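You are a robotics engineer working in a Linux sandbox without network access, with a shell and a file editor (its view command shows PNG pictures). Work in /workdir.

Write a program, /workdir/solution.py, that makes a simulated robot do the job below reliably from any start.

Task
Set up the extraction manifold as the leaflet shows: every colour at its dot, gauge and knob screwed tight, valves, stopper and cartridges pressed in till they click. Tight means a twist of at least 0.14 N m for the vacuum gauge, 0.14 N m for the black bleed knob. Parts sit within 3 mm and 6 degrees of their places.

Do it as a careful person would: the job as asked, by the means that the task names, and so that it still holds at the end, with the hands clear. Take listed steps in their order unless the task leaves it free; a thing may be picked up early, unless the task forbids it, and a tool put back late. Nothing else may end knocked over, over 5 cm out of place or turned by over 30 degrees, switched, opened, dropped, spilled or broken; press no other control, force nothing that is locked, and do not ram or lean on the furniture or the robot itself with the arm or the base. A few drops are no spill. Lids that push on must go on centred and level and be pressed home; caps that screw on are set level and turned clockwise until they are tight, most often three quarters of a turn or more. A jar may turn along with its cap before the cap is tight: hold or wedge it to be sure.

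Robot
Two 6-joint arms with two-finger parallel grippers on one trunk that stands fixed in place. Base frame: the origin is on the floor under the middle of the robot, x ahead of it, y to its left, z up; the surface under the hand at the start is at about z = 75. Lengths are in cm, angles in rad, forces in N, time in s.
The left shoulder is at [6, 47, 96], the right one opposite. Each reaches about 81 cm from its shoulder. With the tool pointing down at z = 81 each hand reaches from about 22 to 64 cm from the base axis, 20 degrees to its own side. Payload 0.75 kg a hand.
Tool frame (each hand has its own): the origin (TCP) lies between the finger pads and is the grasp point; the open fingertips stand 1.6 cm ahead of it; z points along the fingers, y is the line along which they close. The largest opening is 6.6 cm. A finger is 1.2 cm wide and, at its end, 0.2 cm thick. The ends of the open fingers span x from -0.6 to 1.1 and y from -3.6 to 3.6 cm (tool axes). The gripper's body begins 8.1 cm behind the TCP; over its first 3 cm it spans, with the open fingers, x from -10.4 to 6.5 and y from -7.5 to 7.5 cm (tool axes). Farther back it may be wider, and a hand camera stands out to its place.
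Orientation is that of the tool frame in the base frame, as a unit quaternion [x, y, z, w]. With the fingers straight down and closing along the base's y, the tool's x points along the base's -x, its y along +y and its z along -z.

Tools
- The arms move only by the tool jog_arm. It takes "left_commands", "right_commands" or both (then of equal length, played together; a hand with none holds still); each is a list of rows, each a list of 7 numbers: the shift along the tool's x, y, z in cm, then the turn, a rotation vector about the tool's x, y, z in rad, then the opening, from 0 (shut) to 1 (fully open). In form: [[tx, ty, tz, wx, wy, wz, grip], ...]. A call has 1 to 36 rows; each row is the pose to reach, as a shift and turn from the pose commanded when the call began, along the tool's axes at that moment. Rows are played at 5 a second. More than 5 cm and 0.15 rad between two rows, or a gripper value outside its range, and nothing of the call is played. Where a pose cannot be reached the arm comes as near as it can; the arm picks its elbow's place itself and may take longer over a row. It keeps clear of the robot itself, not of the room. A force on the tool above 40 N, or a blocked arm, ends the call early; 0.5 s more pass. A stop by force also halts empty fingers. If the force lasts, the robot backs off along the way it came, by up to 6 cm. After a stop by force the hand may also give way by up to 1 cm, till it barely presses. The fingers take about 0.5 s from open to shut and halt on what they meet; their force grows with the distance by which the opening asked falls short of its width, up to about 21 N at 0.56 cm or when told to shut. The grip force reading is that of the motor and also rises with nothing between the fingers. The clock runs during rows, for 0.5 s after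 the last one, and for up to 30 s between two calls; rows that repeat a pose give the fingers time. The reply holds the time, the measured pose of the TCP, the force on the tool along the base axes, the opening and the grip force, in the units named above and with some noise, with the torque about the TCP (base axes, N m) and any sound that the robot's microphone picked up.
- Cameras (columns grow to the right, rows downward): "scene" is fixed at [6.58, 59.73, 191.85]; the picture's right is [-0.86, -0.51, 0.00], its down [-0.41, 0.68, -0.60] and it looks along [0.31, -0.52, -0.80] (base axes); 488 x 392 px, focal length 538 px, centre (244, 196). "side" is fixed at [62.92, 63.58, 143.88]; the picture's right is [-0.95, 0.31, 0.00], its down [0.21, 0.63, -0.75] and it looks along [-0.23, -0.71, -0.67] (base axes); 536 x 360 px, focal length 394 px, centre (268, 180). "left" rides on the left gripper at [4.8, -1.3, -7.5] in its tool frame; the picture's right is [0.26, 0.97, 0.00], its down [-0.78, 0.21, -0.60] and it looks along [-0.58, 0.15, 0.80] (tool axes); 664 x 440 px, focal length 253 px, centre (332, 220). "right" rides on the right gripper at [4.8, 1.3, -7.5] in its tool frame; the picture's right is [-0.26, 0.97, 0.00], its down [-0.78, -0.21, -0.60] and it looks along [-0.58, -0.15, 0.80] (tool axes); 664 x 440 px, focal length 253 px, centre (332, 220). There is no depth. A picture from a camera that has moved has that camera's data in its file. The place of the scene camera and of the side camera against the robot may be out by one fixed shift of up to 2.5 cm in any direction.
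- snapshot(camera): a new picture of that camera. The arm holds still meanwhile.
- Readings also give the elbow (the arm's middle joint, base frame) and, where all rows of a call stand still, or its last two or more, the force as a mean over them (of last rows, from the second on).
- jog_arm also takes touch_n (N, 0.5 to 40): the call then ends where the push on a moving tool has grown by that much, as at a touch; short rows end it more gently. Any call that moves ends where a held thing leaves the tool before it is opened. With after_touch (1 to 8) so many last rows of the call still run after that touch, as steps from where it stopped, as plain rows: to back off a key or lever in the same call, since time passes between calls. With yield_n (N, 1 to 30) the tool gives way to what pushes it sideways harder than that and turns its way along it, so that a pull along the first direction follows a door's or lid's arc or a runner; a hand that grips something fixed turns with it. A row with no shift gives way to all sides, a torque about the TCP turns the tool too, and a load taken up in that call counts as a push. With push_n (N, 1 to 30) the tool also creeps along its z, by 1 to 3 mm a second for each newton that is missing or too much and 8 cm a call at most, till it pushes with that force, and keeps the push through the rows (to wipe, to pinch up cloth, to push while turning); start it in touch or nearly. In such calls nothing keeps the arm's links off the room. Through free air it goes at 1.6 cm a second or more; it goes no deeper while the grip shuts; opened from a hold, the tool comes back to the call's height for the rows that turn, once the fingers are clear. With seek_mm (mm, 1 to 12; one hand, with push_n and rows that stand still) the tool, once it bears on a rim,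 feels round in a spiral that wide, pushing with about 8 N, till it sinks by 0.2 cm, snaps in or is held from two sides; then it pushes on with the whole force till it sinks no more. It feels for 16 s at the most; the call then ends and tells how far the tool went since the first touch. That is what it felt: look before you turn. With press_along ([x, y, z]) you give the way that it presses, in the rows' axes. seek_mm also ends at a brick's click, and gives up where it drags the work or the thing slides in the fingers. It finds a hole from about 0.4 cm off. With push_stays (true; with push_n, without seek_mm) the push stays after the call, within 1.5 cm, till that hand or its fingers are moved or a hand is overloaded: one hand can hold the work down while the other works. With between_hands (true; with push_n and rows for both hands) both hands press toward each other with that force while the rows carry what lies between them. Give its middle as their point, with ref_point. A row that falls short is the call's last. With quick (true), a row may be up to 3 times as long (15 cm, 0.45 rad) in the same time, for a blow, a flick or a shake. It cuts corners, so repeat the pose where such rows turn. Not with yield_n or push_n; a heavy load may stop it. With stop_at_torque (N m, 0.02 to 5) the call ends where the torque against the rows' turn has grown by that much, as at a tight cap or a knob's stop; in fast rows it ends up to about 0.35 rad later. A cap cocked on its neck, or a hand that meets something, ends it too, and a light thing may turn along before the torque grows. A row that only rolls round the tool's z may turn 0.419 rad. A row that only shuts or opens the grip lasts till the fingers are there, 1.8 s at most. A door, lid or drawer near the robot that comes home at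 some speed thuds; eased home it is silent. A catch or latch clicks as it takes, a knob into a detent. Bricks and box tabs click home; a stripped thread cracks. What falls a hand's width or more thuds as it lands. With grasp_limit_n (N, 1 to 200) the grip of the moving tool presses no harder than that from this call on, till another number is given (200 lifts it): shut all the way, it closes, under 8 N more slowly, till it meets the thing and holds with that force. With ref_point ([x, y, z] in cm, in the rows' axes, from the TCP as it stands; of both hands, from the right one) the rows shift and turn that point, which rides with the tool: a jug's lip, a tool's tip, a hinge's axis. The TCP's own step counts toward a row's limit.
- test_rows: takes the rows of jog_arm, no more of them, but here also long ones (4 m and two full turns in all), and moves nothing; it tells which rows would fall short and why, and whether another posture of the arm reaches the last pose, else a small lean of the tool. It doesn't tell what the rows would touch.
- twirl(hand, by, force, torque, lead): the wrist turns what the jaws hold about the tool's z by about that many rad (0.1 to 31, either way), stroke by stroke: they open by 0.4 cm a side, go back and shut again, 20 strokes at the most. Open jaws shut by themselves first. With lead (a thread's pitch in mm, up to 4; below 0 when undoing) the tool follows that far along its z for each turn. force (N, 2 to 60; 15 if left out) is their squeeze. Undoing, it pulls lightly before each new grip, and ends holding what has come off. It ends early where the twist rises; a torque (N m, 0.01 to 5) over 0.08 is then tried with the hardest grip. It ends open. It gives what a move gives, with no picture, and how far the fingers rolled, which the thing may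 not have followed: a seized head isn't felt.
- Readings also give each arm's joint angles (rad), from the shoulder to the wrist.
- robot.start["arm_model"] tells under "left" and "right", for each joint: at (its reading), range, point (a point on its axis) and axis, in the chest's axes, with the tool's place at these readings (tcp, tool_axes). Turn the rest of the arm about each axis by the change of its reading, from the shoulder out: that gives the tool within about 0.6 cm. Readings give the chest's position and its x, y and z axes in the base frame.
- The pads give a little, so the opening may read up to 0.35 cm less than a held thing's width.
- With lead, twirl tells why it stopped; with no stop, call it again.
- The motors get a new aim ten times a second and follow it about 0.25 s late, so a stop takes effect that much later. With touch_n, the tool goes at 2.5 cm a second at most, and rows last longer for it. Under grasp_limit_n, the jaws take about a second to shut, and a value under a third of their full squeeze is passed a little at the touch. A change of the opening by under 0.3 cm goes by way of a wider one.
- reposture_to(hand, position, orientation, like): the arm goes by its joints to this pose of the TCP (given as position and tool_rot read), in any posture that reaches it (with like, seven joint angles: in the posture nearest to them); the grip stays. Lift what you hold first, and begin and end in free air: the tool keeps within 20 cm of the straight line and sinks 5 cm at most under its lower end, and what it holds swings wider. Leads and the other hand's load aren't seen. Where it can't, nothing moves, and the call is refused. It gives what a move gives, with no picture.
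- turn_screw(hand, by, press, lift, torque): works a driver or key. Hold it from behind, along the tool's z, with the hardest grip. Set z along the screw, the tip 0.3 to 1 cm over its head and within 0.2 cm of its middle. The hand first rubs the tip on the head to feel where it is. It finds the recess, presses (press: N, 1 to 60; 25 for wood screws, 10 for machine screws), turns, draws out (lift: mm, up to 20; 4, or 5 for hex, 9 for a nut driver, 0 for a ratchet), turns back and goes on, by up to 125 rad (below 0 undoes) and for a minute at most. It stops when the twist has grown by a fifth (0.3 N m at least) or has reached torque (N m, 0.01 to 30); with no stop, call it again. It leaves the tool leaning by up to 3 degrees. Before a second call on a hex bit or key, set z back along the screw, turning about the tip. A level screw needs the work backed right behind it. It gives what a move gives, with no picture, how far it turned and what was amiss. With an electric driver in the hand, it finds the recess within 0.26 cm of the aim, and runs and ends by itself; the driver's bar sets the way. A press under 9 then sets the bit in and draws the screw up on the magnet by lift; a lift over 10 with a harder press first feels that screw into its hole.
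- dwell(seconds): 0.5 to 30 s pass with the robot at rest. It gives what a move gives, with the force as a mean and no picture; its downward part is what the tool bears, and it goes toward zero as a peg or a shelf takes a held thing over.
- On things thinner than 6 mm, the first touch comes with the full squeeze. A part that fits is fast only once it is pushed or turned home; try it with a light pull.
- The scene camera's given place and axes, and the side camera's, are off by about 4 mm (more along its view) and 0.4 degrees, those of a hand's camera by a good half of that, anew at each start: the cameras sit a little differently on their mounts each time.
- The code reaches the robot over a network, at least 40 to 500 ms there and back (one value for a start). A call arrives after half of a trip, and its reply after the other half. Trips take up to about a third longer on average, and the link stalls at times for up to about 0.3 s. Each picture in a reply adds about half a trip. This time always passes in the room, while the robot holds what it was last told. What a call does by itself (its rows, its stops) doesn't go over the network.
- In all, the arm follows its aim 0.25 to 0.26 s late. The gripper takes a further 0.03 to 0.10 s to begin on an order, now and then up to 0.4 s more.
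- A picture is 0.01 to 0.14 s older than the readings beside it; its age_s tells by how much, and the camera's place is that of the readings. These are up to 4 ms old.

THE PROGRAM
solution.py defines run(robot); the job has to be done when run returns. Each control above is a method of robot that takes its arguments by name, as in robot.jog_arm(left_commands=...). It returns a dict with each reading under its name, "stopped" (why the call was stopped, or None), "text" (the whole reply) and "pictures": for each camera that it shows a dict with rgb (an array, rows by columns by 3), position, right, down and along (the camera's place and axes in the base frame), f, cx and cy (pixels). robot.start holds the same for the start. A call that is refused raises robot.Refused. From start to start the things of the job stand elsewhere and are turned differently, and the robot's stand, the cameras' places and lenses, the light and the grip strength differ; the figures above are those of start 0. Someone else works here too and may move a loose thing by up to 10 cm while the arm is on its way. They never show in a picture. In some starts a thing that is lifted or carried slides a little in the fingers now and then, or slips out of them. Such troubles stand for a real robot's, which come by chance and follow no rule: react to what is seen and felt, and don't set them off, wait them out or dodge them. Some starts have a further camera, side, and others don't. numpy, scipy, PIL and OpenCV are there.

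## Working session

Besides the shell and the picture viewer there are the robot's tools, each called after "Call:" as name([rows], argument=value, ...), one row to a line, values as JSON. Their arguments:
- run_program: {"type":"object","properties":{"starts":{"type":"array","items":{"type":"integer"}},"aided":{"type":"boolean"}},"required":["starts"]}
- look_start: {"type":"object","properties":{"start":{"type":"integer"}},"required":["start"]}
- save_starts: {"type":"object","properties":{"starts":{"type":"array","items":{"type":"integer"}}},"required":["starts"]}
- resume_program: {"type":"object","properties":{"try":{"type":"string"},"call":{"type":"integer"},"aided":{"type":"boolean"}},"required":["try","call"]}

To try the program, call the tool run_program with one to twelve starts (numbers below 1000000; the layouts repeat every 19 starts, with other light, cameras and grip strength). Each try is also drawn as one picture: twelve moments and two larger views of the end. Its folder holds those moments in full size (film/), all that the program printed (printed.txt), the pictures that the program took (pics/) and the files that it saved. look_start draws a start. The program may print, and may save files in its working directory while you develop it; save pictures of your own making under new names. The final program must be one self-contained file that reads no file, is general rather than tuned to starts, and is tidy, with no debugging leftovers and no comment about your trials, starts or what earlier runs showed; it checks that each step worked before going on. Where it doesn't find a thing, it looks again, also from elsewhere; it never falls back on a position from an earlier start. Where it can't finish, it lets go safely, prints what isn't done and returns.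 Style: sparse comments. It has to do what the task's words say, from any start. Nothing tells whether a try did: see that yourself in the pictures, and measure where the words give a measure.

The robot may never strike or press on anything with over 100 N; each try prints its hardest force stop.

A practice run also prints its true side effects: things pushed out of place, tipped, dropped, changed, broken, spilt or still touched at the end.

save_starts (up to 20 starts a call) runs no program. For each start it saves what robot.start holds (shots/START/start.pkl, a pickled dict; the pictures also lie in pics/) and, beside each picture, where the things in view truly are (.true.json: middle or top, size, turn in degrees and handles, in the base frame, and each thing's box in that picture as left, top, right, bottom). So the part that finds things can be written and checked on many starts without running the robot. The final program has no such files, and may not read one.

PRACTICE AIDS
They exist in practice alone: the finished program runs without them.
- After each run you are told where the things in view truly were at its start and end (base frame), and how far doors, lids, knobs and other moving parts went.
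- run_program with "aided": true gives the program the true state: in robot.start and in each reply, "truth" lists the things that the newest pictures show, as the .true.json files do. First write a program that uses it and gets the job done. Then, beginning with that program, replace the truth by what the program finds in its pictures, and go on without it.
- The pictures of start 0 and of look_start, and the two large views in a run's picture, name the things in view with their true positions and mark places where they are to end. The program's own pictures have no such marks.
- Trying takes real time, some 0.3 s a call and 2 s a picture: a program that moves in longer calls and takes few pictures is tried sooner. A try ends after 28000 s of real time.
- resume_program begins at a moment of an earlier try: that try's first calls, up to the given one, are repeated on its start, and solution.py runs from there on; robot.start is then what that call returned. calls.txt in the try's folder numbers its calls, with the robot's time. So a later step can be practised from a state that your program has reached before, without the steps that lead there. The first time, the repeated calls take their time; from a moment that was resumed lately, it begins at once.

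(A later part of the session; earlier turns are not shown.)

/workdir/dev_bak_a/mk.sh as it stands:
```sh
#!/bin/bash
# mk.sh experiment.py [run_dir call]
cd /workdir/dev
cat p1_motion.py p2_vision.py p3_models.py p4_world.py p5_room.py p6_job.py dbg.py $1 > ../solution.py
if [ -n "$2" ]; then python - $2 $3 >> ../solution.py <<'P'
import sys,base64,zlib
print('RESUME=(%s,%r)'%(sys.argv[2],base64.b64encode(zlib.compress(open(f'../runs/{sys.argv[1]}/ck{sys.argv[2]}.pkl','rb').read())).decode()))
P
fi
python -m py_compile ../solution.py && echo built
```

Call:
run_program(starts=[141,142,143,144,145,146,147,148,149,150,151,152], aided=true)

```text
start 141: the program ran to its end; ended at 1355 s after 502 calls; force stops 1, the hardest at 40 N; side effects: none; picture: runs/046_start141/film.png
truly, at the start (base frame, cm): glass vacuum chamber middle [39.3, -13.7, 80.5], turned 57.0 degrees; white tube rack middle [63.5, -15.4, 79.3], turned -94.0 degrees; manifold lid middle [63.1, 12.0, 76.7], turned -88.0 degrees; red banded collection tube middle [60.8, 28.5, 79.8], turned -90.0 degrees; yellow banded collection tube middle [49.4, 28.5, 79.8], turned -90.0 degrees; green banded collection tube middle [64.6, 28.5, 79.8], turned -90.0 degrees; blue banded collection tube middle [53.2, 28.5, 79.8], turned -90.0 degrees; purple banded collection tube middle [57.0, 28.5, 79.8], turned -90.0 degrees; red flow valve middle [51.8, -33.0, 77.4], turned -90.0 degrees; red banded sorbent cartridge middle [65.1, -40.5, 78.8], turned -90.0 degrees; yellow flow valve middle [63.2, -33.0, 77.4], turned -90.0 degrees; yellow banded sorbent cartridge middle [57.5, -40.5, 78.8], turned -90.0 degrees; green flow valve middle [48.0, -33.0, 77.4], turned -90.0 degrees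; green banded sorbent cartridge middle [53.7, -40.5, 78.8], turned -90.0 degrees; blue flow valve middle [67.0, -33.0, 77.4], turned -90.0 degrees; blue banded sorbent cartridge middle [61.3, -40.5, 78.8], turned -90.0 degrees
truly, at the end (base frame, cm): glass vacuum chamber middle [27.1, 11.9, 80.5], turned 96.0 degrees; white tube rack middle [63.5, -15.4, 79.3], turned -94.0 degrees; manifold lid middle [63.1, 12.0, 76.7], turned -88.0 degrees; red banded collection tube middle [60.8, 28.5, 79.8], turned -90.0 degrees; yellow banded collection tube middle [49.4, 28.5, 79.8], turned -90.0 degrees; green banded collection tube middle [64.6, 28.5, 79.8], turned -90.0 degrees; blue banded collection tube middle [53.2, 28.5, 79.8], turned -90.0 degrees; purple banded collection tube middle [57.0, 28.5, 79.8], turned -90.0 degrees; red flow valve middle [51.8, -33.0, 77.4], turned -90.0 degrees; red banded sorbent cartridge middle [65.1, -40.5, 78.8], turned -90.0 degrees; yellow flow valve middle [63.2, -33.0, 77.4], turned -90.0 degrees; yellow banded sorbent cartridge middle [57.5, -40.5, 78.8], turned -90.0 degrees; green flow valve middle [48.0, -33.0, 77.4], turned -90.0 degrees; green banded sorbent cartridge middle [53.7, -40.5, 78.8], turned -90.0 degrees; blue flow valve middle [67.0, -33.0, 77.4], turned -90.0 degrees; blue banded sorbent cartridge middle [61.3, -40.5, 78.8], turned -90.0 degrees
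knob: the knob slipped out of the fingers
knob: the left arm was stopped: stopped in row 2 (left hand): the force on the tool passed its limit at 40 N (the readings are from after the stop); the commanded pose is now the measured one
knob True
gauge: the gauge slipped out of the fingers
gauge: the gauge slipped out of the fingers
gauge True

start 142: the program ran to its end; ended at 305 s after 159 calls; force stops 0; side effects: none; picture: runs/046_start142/film.png
truly, at the start (base frame, cm): glass vacuum chamber middle [44.5, -9.2, 80.5], turned -94.0 degrees; white tube rack middle [58.5, -14.9, 79.3], turned -94.0 degrees; manifold lid middle [63.7, 13.7, 76.7], turned -87.0 degrees; red banded collection tube middle [60.8, 28.5, 79.8], turned -90.0 degrees; yellow banded collection tube middle [49.4, 28.5, 79.8], turned -90.0 degrees; green banded collection tube middle [64.6, 28.5, 79.8], turned -90.0 degrees; blue banded collection tube middle [53.2, 28.5, 79.8], turned -90.0 degrees; purple banded collection tube middle [57.0, 28.5, 79.8], turned -90.0 degrees; red flow valve middle [51.8, -33.0, 77.4], turned -90.0 degrees; red banded sorbent cartridge middle [65.1, -40.5, 78.8], turned -90.0 degrees; yellow flow valve middle [63.2, -33.0, 77.4], turned -90.0 degrees; yellow banded sorbent cartridge middle [57.5, -40.5, 78.8], turned -90.0 degrees; green flow valve middle [48.0, -33.0, 77.4], turned -90.0 degrees; green banded sorbent cartridge middle [53.7, -40.5, 78.8], turned -90.0 degrees; blue flow valve middle [67.0, -33.0, 77.4], turned -90.0 degrees; blue banded sorbent cartridge middle [61.3, -40.5, 78.8], turned -90.0 degrees
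truly, at the end (base frame, cm): glass vacuum chamber middle [28.0, -3.4, 80.5], turned -95.0 degrees; white tube rack middle [28.2, -2.8, 80.3], turned -95.0 degrees; manifold lid middle [28.0, -3.0, 87.0], turned -95.0 degrees; red banded collection tube middle [60.8, 28.5, 79.8], turned -90.0 degrees; yellow banded collection tube middle [49.4, 28.5, 79.8], turned -90.0 degrees; green banded collection tube middle [64.6, 28.5, 79.8], turned -90.0 degrees; blue banded collection tube middle [53.2, 28.5, 79.8], turned -90.0 degrees; purple banded collection tube middle [57.0, 28.5, 79.8], turned -90.0 degrees; red flow valve middle [51.8, -33.0, 77.4], turned -90.0 degrees; red banded sorbent cartridge middle [65.1, -40.5, 78.8], turned -90.0 degrees; yellow flow valve middle [63.2, -33.0, 77.4], turned -90.0 degrees; yellow banded sorbent cartridge middle [57.5, -40.5, 78.8], turned -90.0 degrees; green flow valve middle [48.0, -33.0, 77.4], turned -90.0 degrees; green banded sorbent cartridge middle [53.7, -40.5, 78.8], turned -90.0 degrees; blue flow valve middle [67.0, -33.0, 77.4], turned -90.0 degrees; blue banded sorbent cartridge middle [61.3, -40.5, 78.8], turned -90.0 degrees
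rack: the rack slipped out of the fingers
rack True
lid: the lid slipped out of the fingers
lid True

start 143: the program ran to its end; ended at 534 s after 305 calls; force stops 0; side effects: none; picture: runs/046_start143/film.png
truly, at the start (base frame, cm): glass vacuum chamber middle [38.2, -8.6, 80.5], turned 29.0 degrees; white tube rack middle [42.7, -31.2, 79.3], turned -168.0 degrees; manifold lid middle [64.3, 2.7, 76.7], turned -86.0 degrees; red banded collection tube middle [60.8, 18.5, 79.8], turned -90.0 degrees; yellow banded collection tube middle [49.4, 18.5, 79.8], turned -90.0 degrees; green banded collection tube middle [64.6, 18.5, 79.8], turned -90.0 degrees; blue banded collection tube middle [53.2, 18.5, 79.8], turned -90.0 degrees; purple banded collection tube middle [57.0, 18.5, 79.8], turned -90.0 degrees; red flow valve middle [51.8, -43.0, 77.4], turned -90.0 degrees; red banded sorbent cartridge middle [65.1, -50.5, 78.8], turned -90.0 degrees; yellow flow valve middle [63.2, -43.0, 77.4], turned -90.0 degrees; yellow banded sorbent cartridge middle [57.5, -50.5, 78.8], turned -90.0 degrees; green flow valve middle [48.0, -43.0, 77.4], turned -90.0 degrees; green banded sorbent cartridge middle [53.7, -50.5, 78.8], turned -90.0 degrees; blue flow valve middle [67.0, -43.0, 77.4], turned -90.0 degrees; blue banded sorbent cartridge middle [61.3, -50.5, 78.8], turned -90.0 degrees
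truly, at the end (base frame, cm): glass vacuum chamber middle [26.1, -2.6, 80.5], turned 91.0 degrees; white tube rack middle [26.2, -2.9, 80.3], turned 90.0 degrees; manifold lid middle [26.1, -3.0, 87.0], turned 91.0 degrees; red banded collection tube middle [60.8, 18.5, 79.8], turned -90.0 degrees; yellow banded collection tube middle [49.4, 18.5, 79.8], turned -90.0 degrees; green banded collection tube middle [64.6, 18.5, 79.8], turned -90.0 degrees; blue banded collection tube middle [53.2, 18.5, 79.8], turned -90.0 degrees; purple banded collection tube middle [57.0, 18.5, 79.8], turned -90.0 degrees; red flow valve middle [51.8, -43.0, 77.4], turned -90.0 degrees; red banded sorbent cartridge middle [65.1, -50.5, 78.8], turned -90.0 degrees; yellow flow valve middle [63.2, -43.0, 77.4], turned -90.0 degrees; yellow banded sorbent cartridge middle [57.5, -50.5, 78.8], turned -90.0 degrees; green flow valve middle [48.0, -43.0, 77.4], turned -90.0 degrees; green banded sorbent cartridge middle [53.7, -50.5, 78.8], turned -90.0 degrees; blue flow valve middle [67.0, -43.0, 77.4], turned -90.0 degrees; blue banded sorbent cartridge middle [61.3, -50.5, 78.8], turned -90.0 degrees
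rack: the rack slipped out of the fingers
rack: the rack slipped out of the fingers
rack True
lid: the lid slipped out of the fingers
lid: the lid slipped out of the fingers
lid True

start 144: the program ran to its end; ended at 669 s after 300 calls; force stops 0; side effects: none; picture: runs/046_start144/film.png
truly, at the start (base frame, cm): glass vacuum chamber middle [34.2, -9.6, 80.5], turned -82.0 degrees; white tube rack middle [56.0, -14.6, 79.3], turned -71.0 degrees; manifold lid middle [64.8, 12.8, 76.7], turned -89.0 degrees; red banded collection tube middle [60.8, 28.5, 79.8], turned -90.0 degrees; yellow banded collection tube middle [49.4, 28.5, 79.8], turned -90.0 degrees; green banded collection tube middle [64.6, 28.5, 79.8], turned -90.0 degrees; blue banded collection tube middle [53.2, 28.5, 79.8], turned -90.0 degrees; purple banded collection tube middle [57.0, 28.5, 79.8], turned -90.0 degrees; red flow valve middle [51.8, -33.0, 77.4], turned -90.0 degrees; red banded sorbent cartridge middle [65.1, -40.5, 78.8], turned -90.0 degrees; yellow flow valve middle [63.2, -33.0, 77.4], turned -90.0 degrees; yellow banded sorbent cartridge middle [57.5, -40.5, 78.8], turned -90.0 degrees; green flow valve middle [48.0, -33.0, 77.4], turned -90.0 degrees; green banded sorbent cartridge middle [53.7, -40.5, 78.8], turned -90.0 degrees; blue flow valve middle [67.0, -33.0, 77.4], turned -90.0 degrees; blue banded sorbent cartridge middle [61.3, -40.5, 78.8], turned -90.0 degrees
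truly, at the end (base frame, cm): glass vacuum chamber middle [26.3, 11.0, 80.5], turned -83.0 degrees; white tube rack middle [56.0, -14.6, 79.3], turned -71.0 degrees; manifold lid middle [64.8, 12.8, 76.7], turned -89.0 degrees; red banded collection tube middle [60.8, 28.5, 79.8], turned -90.0 degrees; yellow banded collection tube middle [49.4, 28.5, 79.8], turned -90.0 degrees; green banded collection tube middle [64.6, 28.5, 79.8], turned -90.0 degrees; blue banded collection tube middle [53.2, 28.5, 79.8], turned -90.0 degrees; purple banded collection tube middle [57.0, 28.5, 79.8], turned -90.0 degrees; red flow valve middle [51.8, -33.0, 77.4], turned -90.0 degrees; red banded sorbent cartridge middle [65.1, -40.5, 78.8], turned -90.0 degrees; yellow flow valve middle [63.2, -33.0, 77.4], turned -90.0 degrees; yellow banded sorbent cartridge middle [57.5, -40.5, 78.8], turned -90.0 degrees; green flow valve middle [48.0, -33.0, 77.4], turned -90.0 degrees; green banded sorbent cartridge middle [53.7, -40.5, 78.8], turned -90.0 degrees; blue flow valve middle [67.0, -33.0, 77.4], turned -90.0 degrees; blue banded sorbent cartridge middle [61.3, -40.5, 78.8], turned -90.0 degrees
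knob: the knob slipped out of the fingers
knob True
gauge: the gauge slipped out of the fingers
gauge: the left fingers closed to 0.0 cm instead of 4.2
gauge True

start 145: the program ran to its end; ended at 802 s after 421 calls; force stops 5, the hardest at 41 N; side effects: none; picture: runs/046_start145/film.png
truly, at the start (base frame, cm): glass vacuum chamber middle [43.1, -8.8, 80.5], turned -130.0 degrees; white tube rack middle [65.6, -14.9, 79.3], turned -86.0 degrees; manifold lid middle [65.0, 11.0, 76.7], turned -90.0 degrees; red banded collection tube middle [60.8, 28.5, 79.8], turned -90.0 degrees; yellow banded collection tube middle [49.4, 28.5, 79.8], turned -90.0 degrees; green banded collection tube middle [64.6, 28.5, 79.8], turned -90.0 degrees; blue banded collection tube middle [53.2, 28.5, 79.8], turned -90.0 degrees; purple banded collection tube middle [57.0, 28.5, 79.8], turned -90.0 degrees; red flow valve middle [51.8, -33.0, 77.4], turned -90.0 degrees; red banded sorbent cartridge middle [65.1, -40.5, 78.8], turned -90.0 degrees; yellow flow valve middle [63.2, -33.0, 77.4], turned -90.0 degrees; yellow banded sorbent cartridge middle [57.5, -40.5, 78.8], turned -90.0 degrees; green flow valve middle [48.0, -33.0, 77.4], turned -90.0 degrees; green banded sorbent cartridge middle [53.7, -40.5, 78.8], turned -90.0 degrees; blue flow valve middle [67.0, -33.0, 77.4], turned -90.0 degrees; blue banded sorbent cartridge middle [61.3, -40.5, 78.8], turned -90.0 degrees
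truly, at the end (base frame, cm): glass vacuum chamber middle [26.6, -3.3, 80.5], turned -90.0 degrees; white tube rack middle [25.0, -2.9, 85.9], turned -90.0 degrees; manifold lid middle [27.3, -3.2, 89.6], turned -91.0 degrees; red banded collection tube middle [60.8, 28.5, 79.8], turned -90.0 degrees; yellow banded collection tube middle [49.4, 28.5, 79.8], turned -90.0 degrees; green banded collection tube middle [64.6, 28.5, 79.8], turned -90.0 degrees; blue banded collection tube middle [53.2, 28.5, 79.8], turned -90.0 degrees; purple banded collection tube middle [57.0, 28.5, 79.8], turned -90.0 degrees; red flow valve middle [51.8, -33.0, 77.4], turned -90.0 degrees; red banded sorbent cartridge middle [65.1, -40.5, 78.8], turned -90.0 degrees; yellow flow valve middle [63.2, -33.0, 77.4], turned -90.0 degrees; yellow banded sorbent cartridge middle [57.5, -40.5, 78.8], turned -90.0 degrees; green flow valve middle [48.0, -33.0, 77.4], turned -90.0 degrees; green banded sorbent cartridge middle [53.7, -40.5, 78.8], turned -90.0 degrees; blue flow valve middle [67.0, -33.0, 77.4], turned -90.0 degrees; blue banded sorbent cartridge middle [61.3, -40.5, 78.8], turned -90.0 degrees
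rack: the rack slipped out of the fingers
rack: the right fingers closed to 0.0 cm instead of 3.9
rack: the right arm was stopped: stopped in row 3 (right hand): the force on the tool passed its limit at 40 N (the readings are from after the stop); the commanded pose is now the measured one
rack: the right arm was stopped: stopped in row 3 (right hand): the force on the tool passed its limit at 40 N (the readings are from after the stop); the commanded pose is now the measured one
rack: the rack slipped out of the fingers
rack False
lid: the lid slipped out of the fingers
lid: the lid slipped out of the fingers
lid: the lid is not to be seen
lid: the right arm was stopped: stopped in row 4 (right hand): the force on the tool passed its limit at 41 N (the readings are from after the stop); the commanded pose is now the measured one
lid: the right arm was stopped: stopped in row 2 (right hand): the force on the tool passed its limit at 41 N (the readings are from after the stop); the commanded pose is now the measured one
lid False

start 146: the program ran to its end; ended at 488 s after 296 calls; force stops 0; side effects: none; picture: runs/046_start146/film.png
truly, at the start (base frame, cm): glass vacuum chamber middle [31.7, -22.2, 80.5], turned -89.0 degrees; white tube rack middle [54.9, -14.0, 79.3], turned -92.0 degrees; manifold lid middle [64.3, 12.4, 76.7], turned -96.0 degrees; red banded collection tube middle [60.8, 28.5, 79.8], turned -90.0 degrees; yellow banded collection tube middle [49.4, 28.5, 79.8], turned -90.0 degrees; green banded collection tube middle [64.6, 28.5, 79.8], turned -90.0 degrees; blue banded collection tube middle [53.2, 28.5, 79.8], turned -90.0 degrees; purple banded collection tube middle [57.0, 28.5, 79.8], turned -90.0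 degrees; red flow valve middle [51.8, -33.0, 77.4], turned -90.0 degrees; red banded sorbent cartridge middle [65.1, -40.5, 78.8], turned -90.0 degrees; yellow flow valve middle [63.2, -33.0, 77.4], turned -90.0 degrees; yellow banded sorbent cartridge middle [57.5, -40.5, 78.8], turned -90.0 degrees; green flow valve middle [48.0, -33.0, 77.4], turned -90.0 degrees; green banded sorbent cartridge middle [53.7, -40.5, 78.8], turned -90.0 degrees; blue flow valve middle [67.0, -33.0, 77.4], turned -90.0 degrees; blue banded sorbent cartridge middle [61.3, -40.5, 78.8], turned -90.0 degrees
truly, at the end (base frame, cm): glass vacuum chamber middle [26.6, -4.2, 80.5], turned -91.0 degrees; white tube rack middle [26.7, -3.6, 80.3], turned -91.0 degrees; manifold lid middle [26.5, -3.8, 87.0], turned -91.0 degrees; red banded collection tube middle [60.8, 28.5, 79.8], turned -90.0 degrees; yellow banded collection tube middle [49.4, 28.5, 79.8], turned -90.0 degrees; green banded collection tube middle [64.6, 28.5, 79.8], turned -90.0 degrees; blue banded collection tube middle [53.2, 28.5, 79.8], turned -90.0 degrees; purple banded collection tube middle [57.0, 28.5, 79.8], turned -90.0 degrees; red flow valve middle [51.8, -33.0, 77.4], turned -90.0 degrees; red banded sorbent cartridge middle [65.1, -40.5, 78.8], turned -90.0 degrees; yellow flow valve middle [63.2, -33.0, 77.4], turned -90.0 degrees; yellow banded sorbent cartridge middle [57.5, -40.5, 78.8], turned -90.0 degrees; green flow valve middle [48.0, -33.0, 77.4], turned -90.0 degrees; green banded sorbent cartridge middle [53.7, -40.5, 78.8], turned -90.0 degrees; blue flow valve middle [67.0, -33.0, 77.4], turned -90.0 degrees; blue banded sorbent cartridge middle [61.3, -40.5, 78.8], turned -90.0 degrees
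rack: the rack slipped out of the fingers
rack: the rack slipped out of the fingers
rack True
lid: the left fingers closed to 0.0 cm instead of 1.22
lid: the lid slipped out of the fingers
lid: the lid slipped out of the fingers
lid True

start 147: the program ran to its end; ended at 878 s after 303 calls; force stops 0; side effects: none; picture: runs/046_start147/film.png
truly, at the start (base frame, cm): glass vacuum chamber middle [44.2, -5.1, 80.5], turned 97.0 degrees; white tube rack middle [61.8, -16.8, 79.3], turned 104.0 degrees; manifold lid middle [63.3, 9.7, 76.7], turned -89.0 degrees; red banded collection tube middle [60.8, 28.5, 79.8], turned -90.0 degrees; yellow banded collection tube middle [49.4, 28.5, 79.8], turned -90.0 degrees; green banded collection tube middle [64.6, 28.5, 79.8], turned -90.0 degrees; blue banded collection tube middle [53.2, 28.5, 79.8], turned -90.0 degrees; purple banded collection tube middle [57.0, 28.5, 79.8], turned -90.0 degrees; red flow valve middle [51.8, -33.0, 77.4], turned -90.0 degrees; red banded sorbent cartridge middle [65.1, -40.5, 78.8], turned -90.0 degrees; yellow flow valve middle [63.2, -33.0, 77.4], turned -90.0 degrees; yellow banded sorbent cartridge middle [57.5, -40.5, 78.8], turned -90.0 degrees; green flow valve middle [48.0, -33.0, 77.4], turned -90.0 degrees; green banded sorbent cartridge middle [53.7, -40.5, 78.8], turned -90.0 degrees; blue flow valve middle [67.0, -33.0, 77.4], turned -90.0 degrees; blue banded sorbent cartridge middle [61.3, -40.5, 78.8], turned -90.0 degrees
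truly, at the end (base frame, cm): glass vacuum chamber middle [26.4, 12.2, 80.5], turned 97.0 degrees; white tube rack middle [61.8, -16.8, 79.3], turned 104.0 degrees; manifold lid middle [63.3, 9.7, 76.7], turned -89.0 degrees; red banded collection tube middle [60.8, 28.5, 79.8], turned -90.0 degrees; yellow banded collection tube middle [49.4, 28.5, 79.8], turned -90.0 degrees; green banded collection tube middle [64.6, 28.5, 79.8], turned -90.0 degrees; blue banded collection tube middle [53.2, 28.5, 79.8], turned -90.0 degrees; purple banded collection tube middle [57.0, 28.5, 79.8], turned -90.0 degrees; red flow valve middle [51.8, -33.0, 77.4], turned -90.0 degrees; red banded sorbent cartridge middle [65.1, -40.5, 78.8], turned -90.0 degrees; yellow flow valve middle [63.2, -33.0, 77.4], turned -90.0 degrees; yellow banded sorbent cartridge middle [57.5, -40.5, 78.8], turned -90.0 degrees; green flow valve middle [48.0, -33.0, 77.4], turned -90.0 degrees; green banded sorbent cartridge middle [53.7, -40.5, 78.8], turned -90.0 degrees; blue flow valve middle [67.0, -33.0, 77.4], turned -90.0 degrees; blue banded sorbent cartridge middle [61.3, -40.5, 78.8], turned -90.0 degrees
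knob: the knob slipped out of the fingers
knob: the knob is lost
knob False
gauge: the gauge slipped out of the fingers
gauge: the gauge does not stand up
gauge False

start 148: the program ran to its end; ended at 301 s after 151 calls; force stops 0; side effects: none; picture: runs/046_start148/film.png
truly, at the start (base frame, cm): glass vacuum chamber middle [40.8, -8.2, 80.5], turned -86.0 degrees; white tube rack middle [56.8, -23.9, 79.3], turned -90.0 degrees; manifold lid middle [64.8, 5.6, 76.7], turned -90.0 degrees; red banded collection tube middle [60.8, 23.5, 79.8], turned -90.0 degrees; yellow banded collection tube middle [49.4, 23.5, 79.8], turned -90.0 degrees; green banded collection tube middle [64.6, 23.5, 79.8], turned -90.0 degrees; blue banded collection tube middle [53.2, 23.5, 79.8], turned -90.0 degrees; purple banded collection tube middle [57.0, 23.5, 79.8], turned -90.0 degrees; red flow valve middle [51.8, -38.0, 77.4], turned -90.0 degrees; red banded sorbent cartridge middle [65.1, -45.5, 78.8], turned -90.0 degrees; yellow flow valve middle [63.2, -38.0, 77.4], turned -90.0 degrees; yellow banded sorbent cartridge middle [57.5, -45.5, 78.8], turned -90.0 degrees; green flow valve middle [48.0, -38.0, 77.4], turned -90.0 degrees; green banded sorbent cartridge middle [53.7, -45.5, 78.8], turned -90.0 degrees; blue flow valve middle [67.0, -38.0, 77.4], turned -90.0 degrees; blue banded sorbent cartridge middle [61.3, -45.5, 78.8], turned -90.0 degrees
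truly, at the end (base frame, cm): glass vacuum chamber middle [27.0, -3.5, 80.5], turned -87.0 degrees; white tube rack middle [27.2, -3.0, 80.3], turned -87.0 degrees; manifold lid middle [27.3, -3.1, 87.4], turned -86.0 degrees; red banded collection tube middle [60.8, 23.5, 79.8], turned -90.0 degrees; yellow banded collection tube middle [49.4, 23.5, 79.8], turned -90.0 degrees; green banded collection tube middle [64.6, 23.5, 79.8], turned -90.0 degrees; blue banded collection tube middle [53.2, 23.5, 79.8], turned -90.0 degrees; purple banded collection tube middle [57.0, 23.5, 79.8], turned -90.0 degrees; red flow valve middle [51.8, -38.0, 77.4], turned -90.0 degrees; red banded sorbent cartridge middle [65.1, -45.5, 78.8], turned -90.0 degrees; yellow flow valve middle [63.2, -38.0, 77.4], turned -90.0 degrees; yellow banded sorbent cartridge middle [57.5, -45.5, 78.8], turned -90.0 degrees; green flow valve middle [48.0, -38.0, 77.4], turned -90.0 degrees; green banded sorbent cartridge middle [53.7, -45.5, 78.8], turned -90.0 degrees; blue flow valve middle [67.0, -38.0, 77.4], turned -90.0 degrees; blue banded sorbent cartridge middle [61.3, -45.5, 78.8], turned -90.0 degrees
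rack: the rack slipped out of the fingers
rack True
lid: the lid slipped out of the fingers
lid True

start 149: the program ran to its end; ended at 692 s after 371 calls; force stops 3, the hardest at 48 N; side effects: none; picture: runs/046_start149/film.png
truly, at the start (base frame, cm): glass vacuum chamber middle [47.0, -6.7, 80.5], turned -92.0 degrees; white tube rack middle [65.8, -18.1, 79.3], turned -76.0 degrees; manifold lid middle [64.0, 8.0, 76.7], turned -96.0 degrees; red banded collection tube middle [60.8, 28.5, 79.8], turned -90.0 degrees; yellow banded collection tube middle [49.4, 28.5, 79.8], turned -90.0 degrees; green banded collection tube middle [64.6, 28.5, 79.8], turned -90.0 degrees; blue banded collection tube middle [53.2, 28.5, 79.8], turned -90.0 degrees; purple banded collection tube middle [57.0, 28.5, 79.8], turned -90.0 degrees; red flow valve middle [51.8, -33.0, 77.4], turned -90.0 degrees; red banded sorbent cartridge middle [65.1, -40.5, 78.8], turned -90.0 degrees; yellow flow valve middle [63.2, -33.0, 77.4], turned -90.0 degrees; yellow banded sorbent cartridge middle [57.5, -40.5, 78.8], turned -90.0 degrees; green flow valve middle [48.0, -33.0, 77.4], turned -90.0 degrees; green banded sorbent cartridge middle [53.7, -40.5, 78.8], turned -90.0 degrees; blue flow valve middle [67.0, -33.0, 77.4], turned -90.0 degrees; blue banded sorbent cartridge middle [61.3, -40.5, 78.8], turned -90.0 degrees
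truly, at the end (base frame, cm): glass vacuum chamber middle [27.5, -3.2, 80.5], turned -93.0 degrees; white tube rack middle [27.5, -2.8, 80.3], turned -93.0 degrees; manifold lid middle [27.5, -2.8, 87.0], turned -93.0 degrees; red banded collection tube middle [60.8, 28.5, 79.8], turned -90.0 degrees; yellow banded collection tube middle [49.4, 28.5, 79.8], turned -90.0 degrees; green banded collection tube middle [64.6, 28.5, 79.8], turned -90.0 degrees; blue banded collection tube middle [53.2, 28.5, 79.8], turned -90.0 degrees; purple banded collection tube middle [57.0, 28.5, 79.8], turned -90.0 degrees; red flow valve middle [51.8, -33.0, 77.4], turned -90.0 degrees; red banded sorbent cartridge middle [65.1, -40.5, 78.8], turned -90.0 degrees; yellow flow valve middle [63.2, -33.0, 77.4], turned -90.0 degrees; yellow banded sorbent cartridge middle [57.5, -40.5, 78.8], turned -90.0 degrees; green flow valve middle [48.0, -33.0, 77.4], turned -90.0 degrees; green banded sorbent cartridge middle [53.7, -40.5, 78.8], turned -90.0 degrees; blue flow valve middle [67.0, -33.0, 77.4], turned -90.0 degrees; blue banded sorbent cartridge middle [61.3, -40.5, 78.8], turned -90.0 degrees
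rack: the rack slipped out of the fingers
rack: the right arm was stopped: stopped in row 3 (right hand): the force on the tool passed its limit at 48 N (the readings are from after the stop); the commanded pose is now the measured one
rack: the right arm was stopped: stopped in row 3 (right hand): the force on the tool passed its limit at 47 N (the readings are from after the stop); the commanded pose is now the measured one
rack: the right fingers closed to 0.0 cm instead of 3.9
rack: the right arm was stopped: stopped in row 3 (right hand): the force on the tool passed its limit at 44 N (the readings are from after the stop); the commanded pose is now the measured one
rack False
lid: the lid slipped out of the fingers
lid: the lid slipped out of the fingers
lid True

start 150: the program ran to its end; ended at 448 s after 211 calls; force stops 0; side effects: none; picture: runs/046_start150/film.png
truly, at the start (base frame, cm): glass vacuum chamber middle [42.0, -13.0, 80.5], turned -99.0 degrees; white tube rack middle [58.4, -26.7, 79.3], turned 74.0 degrees; manifold lid middle [62.8, 2.5, 76.7], turned -94.0 degrees; red banded collection tube middle [60.8, 18.5, 79.8], turned -90.0 degrees; yellow banded collection tube middle [49.4, 18.5, 79.8], turned -90.0 degrees; green banded collection tube middle [64.6, 18.5, 79.8], turned -90.0 degrees; blue banded collection tube middle [53.2, 18.5, 79.8], turned -90.0 degrees; purple banded collection tube middle [57.0, 18.5, 79.8], turned -90.0 degrees; red flow valve middle [51.8, -43.0, 77.4], turned -90.0 degrees; red banded sorbent cartridge middle [65.1, -50.5, 78.8], turned -90.0 degrees; yellow flow valve middle [63.2, -43.0, 77.4], turned -90.0 degrees; yellow banded sorbent cartridge middle [57.5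, -50.5, 78.8], turned -90.0 degrees; green flow valve middle [48.0, -43.0, 77.4], turned -90.0 degrees; green banded sorbent cartridge middle [53.7, -50.5, 78.8], turned -90.0 degrees; blue flow valve middle [67.0, -43.0, 77.4], turned -90.0 degrees; blue banded sorbent cartridge middle [61.3, -50.5, 78.8], turned -90.0 degrees
truly, at the end (base frame, cm): glass vacuum chamber middle [24.5, 12.4, 80.5], turned -89.0 degrees; white tube rack middle [58.4, -26.7, 79.3], turned 74.0 degrees; manifold lid middle [62.8, 2.5, 76.7], turned -94.0 degrees; red banded collection tube middle [60.8, 18.5, 79.8], turned -90.0 degrees; yellow banded collection tube middle [49.4, 18.5, 79.8], turned -90.0 degrees; green banded collection tube middle [64.6, 18.5, 79.8], turned -90.0 degrees; blue banded collection tube middle [53.2, 18.5, 79.8], turned -90.0 degrees; purple banded collection tube middle [57.0, 18.5, 79.8], turned -90.0 degrees; red flow valve middle [51.8, -43.0, 77.4], turned -90.0 degrees; red banded sorbent cartridge middle [65.1, -50.5, 78.8], turned -90.0 degrees; yellow flow valve middle [63.2, -43.0, 77.4], turned -90.0 degrees; yellow banded sorbent cartridge middle [57.5, -50.5, 78.8], turned -90.0 degrees; green flow valve middle [48.0, -43.0, 77.4], turned -90.0 degrees; green banded sorbent cartridge middle [53.7, -50.5, 78.8], turned -90.0 degrees; blue flow valve middle [67.0, -43.0, 77.4], turned -90.0 degrees; blue banded sorbent cartridge middle [61.3, -50.5, 78.8], turned -90.0 degrees
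knob: the knob slipped out of the fingers
knob True
gauge: the gauge slipped out of the fingers
gauge True

start 151: the program ran to its end; ended at 509 s after 307 calls; force stops 0; side effects: none; picture: runs/046_start151/film.png
truly, at the start (base frame, cm): glass vacuum chamber middle [41.0, -8.3, 80.5], turned 83.0 degrees; white tube rack middle [61.4, -14.0, 79.3], turned 89.0 degrees; manifold lid middle [64.0, 13.5, 76.7], turned -89.0 degrees; red banded collection tube middle [60.8, 28.5, 79.8], turned -90.0 degrees; yellow banded collection tube middle [49.4, 28.5, 79.8], turned -90.0 degrees; green banded collection tube middle [64.6, 28.5, 79.8], turned -90.0 degrees; blue banded collection tube middle [53.2, 28.5, 79.8], turned -90.0 degrees; purple banded collection tube middle [57.0, 28.5, 79.8], turned -90.0 degrees; red flow valve middle [51.8, -33.0, 77.4], turned -90.0 degrees; red banded sorbent cartridge middle [65.1, -40.5, 78.8], turned -90.0 degrees; yellow flow valve middle [63.2, -33.0, 77.4], turned -90.0 degrees; yellow banded sorbent cartridge middle [57.5, -40.5, 78.8], turned -90.0 degrees; green flow valve middle [48.0, -33.0, 77.4], turned -90.0 degrees; green banded sorbent cartridge middle [53.7, -40.5, 78.8], turned -90.0 degrees; blue flow valve middle [67.0, -33.0, 77.4], turned -90.0 degrees; blue banded sorbent cartridge middle [61.3, -40.5, 78.8], turned -90.0 degrees
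truly, at the end (base frame, cm): glass vacuum chamber middle [27.1, -3.1, 80.5], turned 84.0 degrees; white tube rack middle [27.3, -3.4, 80.3], turned 84.0 degrees; manifold lid middle [27.0, -3.5, 87.0], turned 84.0 degrees; red banded collection tube middle [60.8, 28.5, 79.8], turned -90.0 degrees; yellow banded collection tube middle [49.4, 28.5, 79.8], turned -90.0 degrees; green banded collection tube middle [64.6, 28.5, 79.8], turned -90.0 degrees; blue banded collection tube middle [53.2, 28.5, 79.8], turned -90.0 degrees; purple banded collection tube middle [57.0, 28.5, 79.8], turned -90.0 degrees; red flow valve middle [51.8, -33.0, 77.4], turned -90.0 degrees; red banded sorbent cartridge middle [65.1, -40.5, 78.8], turned -90.0 degrees; yellow flow valve middle [63.2, -33.0, 77.4], turned -90.0 degrees; yellow banded sorbent cartridge middle [57.5, -40.5, 78.8], turned -90.0 degrees; green flow valve middle [48.0, -33.0, 77.4], turned -90.0 degrees; green banded sorbent cartridge middle [53.7, -40.5, 78.8], turned -90.0 degrees; blue flow valve middle [67.0, -33.0, 77.4], turned -90.0 degrees; blue banded sorbent cartridge middle [61.3, -40.5, 78.8], turned -90.0 degrees
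rack: the rack slipped out of the fingers
rack: the rack slipped out of the fingers
rack: the rack slipped out of the fingers
rack True
lid: the lid slipped out of the fingers
lid: the lid slipped out of the fingers
lid True

start 152: the program ran to its end; ended at 783 s after 402 calls; force stops 3, the hardest at 41 N; side effects: none; picture: runs/046_start152/film.png
truly, at the start (base frame, cm): glass vacuum chamber middle [37.6, -6.0, 80.5], turned 60.0 degrees; white tube rack middle [64.5, -13.2, 79.3], turned 87.0 degrees; manifold lid middle [65.0, 11.6, 76.7], turned -91.0 degrees; red banded collection tube middle [60.8, 28.5, 79.8], turned -90.0 degrees; yellow banded collection tube middle [49.4, 28.5, 79.8], turned -90.0 degrees; green banded collection tube middle [64.6, 28.5, 79.8], turned -90.0 degrees; blue banded collection tube middle [53.2, 28.5, 79.8], turned -90.0 degrees; purple banded collection tube middle [57.0, 28.5, 79.8], turned -90.0 degrees; red flow valve middle [51.8, -33.0, 77.4], turned -90.0 degrees; red banded sorbent cartridge middle [65.1, -40.5, 78.8], turned -90.0 degrees; yellow flow valve middle [63.2, -33.0, 77.4], turned -90.0 degrees; yellow banded sorbent cartridge middle [57.5, -40.5, 78.8], turned -90.0 degrees; green flow valve middle [48.0, -33.0, 77.4], turned -90.0 degrees; green banded sorbent cartridge middle [53.7, -40.5, 78.8], turned -90.0 degrees; blue flow valve middle [67.0, -33.0, 77.4], turned -90.0 degrees; blue banded sorbent cartridge middle [61.3, -40.5, 78.8], turned -90.0 degrees
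truly, at the end (base frame, cm): glass vacuum chamber middle [27.0, -2.0, 80.5], turned 89.0 degrees; white tube rack middle [27.1, -2.4, 80.3], turned 89.0 degrees; manifold lid middle [44.9, -2.0, 76.7], turned 95.0 degrees; red banded collection tube middle [60.8, 28.5, 79.8], turned -90.0 degrees; yellow banded collection tube middle [49.4, 28.5, 79.8], turned -90.0 degrees; green banded collection tube middle [64.9, 28.7, 79.8], turned -90.0 degrees; blue banded collection tube middle [53.2, 28.5, 79.8], turned -90.0 degrees; purple banded collection tube middle [57.0, 28.5, 79.8], turned -90.0 degrees; red flow valve middle [51.8, -33.0, 77.4], turned -90.0 degrees; red banded sorbent cartridge middle [65.1, -40.5, 78.8], turned -90.0 degrees; yellow flow valve middle [63.2, -33.0, 77.4], turned -90.0 degrees; yellow banded sorbent cartridge middle [57.5, -40.5, 78.8], turned -90.0 degrees; green flow valve middle [48.0, -33.0, 77.4], turned -90.0 degrees; green banded sorbent cartridge middle [53.7, -40.5, 78.8], turned -90.0 degrees; blue flow valve middle [67.0, -33.0, 77.4], turned -90.0 degrees; blue banded sorbent cartridge middle [61.3, -40.5, 78.8], turned -90.0 degrees
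rack: the rack slipped out of the fingers
rack: the rack slipped out of the fingers
rack: the rack slipped out of the fingers
rack: the right arm was stopped: stopped in row 3 (right hand): the force on the tool passed its limit at 41 N (the readings are from after the stop); the commanded pose is now the measured one
rack: the right arm was stopped: stopped in row 3 (right hand): the force on the tool passed its limit at 40 N (the readings are from after the stop); the commanded pose is now the measured one
rack False
lid: the left fingers closed to 0.0 cm instead of 1.22
lid: the lid slipped out of the fingers
lid: the lid is not to be seen
lid: the lid is not to be seen
lid: the lid is not to be seen
lid False
```

```bash
cd /workdir/dev; wc -l p*.py; ls ../runs | tail -20; cat mkfinal.sh; cat mk.sh
```

```text
   362 p1_motion.py
   331 p2_vision.py
   147 p3_models.py
   283 p4_world.py
   140 p5_room.py
   932 p6_job.py
    10 p7_run.py
  2205 total
043_start167
043_start168
043_start169
043_start170
043_start171
043_start172
044_start166
045_start171
046_start141
046_start142
046_start143
046_start144
046_start145
046_start146
046_start147
046_start148
046_start149
046_start150
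046_start151
046_start152
#!/bin/bash
cd /workdir/dev
cat p1_motion.py p2_vision.py p3_models.py p4_world.py p5_room.py p6_job.py p7_run.py | grep -v '#D$' > ../solution.py
python -m py_compile ../solution.py && python -m pyflakes ../solution.py 2>/dev/null; grep -nE "note\(|checkpoint|TRUTH" ../solution.py; wc -l ../solution.py
#!/bin/bash
# mk.sh experiment.py [run_dir call]...
cd /workdir/dev
cat p1_motion.py p2_vision.py p3_models.py p4_world.py p5_room.py p6_job.py dbg.py $1 > ../solution.py
shift
if [ -n "$1" ]; then python - "$@" >> ../solution.py <<'P'
import sys,base64,zlib
a=sys.argv[1:]
print('RESUME=%r'%[(int(c),base64.b64encode(zlib.compress(open(f'../runs/{r}/ck{c}.pkl','rb').read())).decode()) for r,c in zip(a[::2],a[1::2])])
P
fi
python -m py_compile ../solution.py && echo built
```

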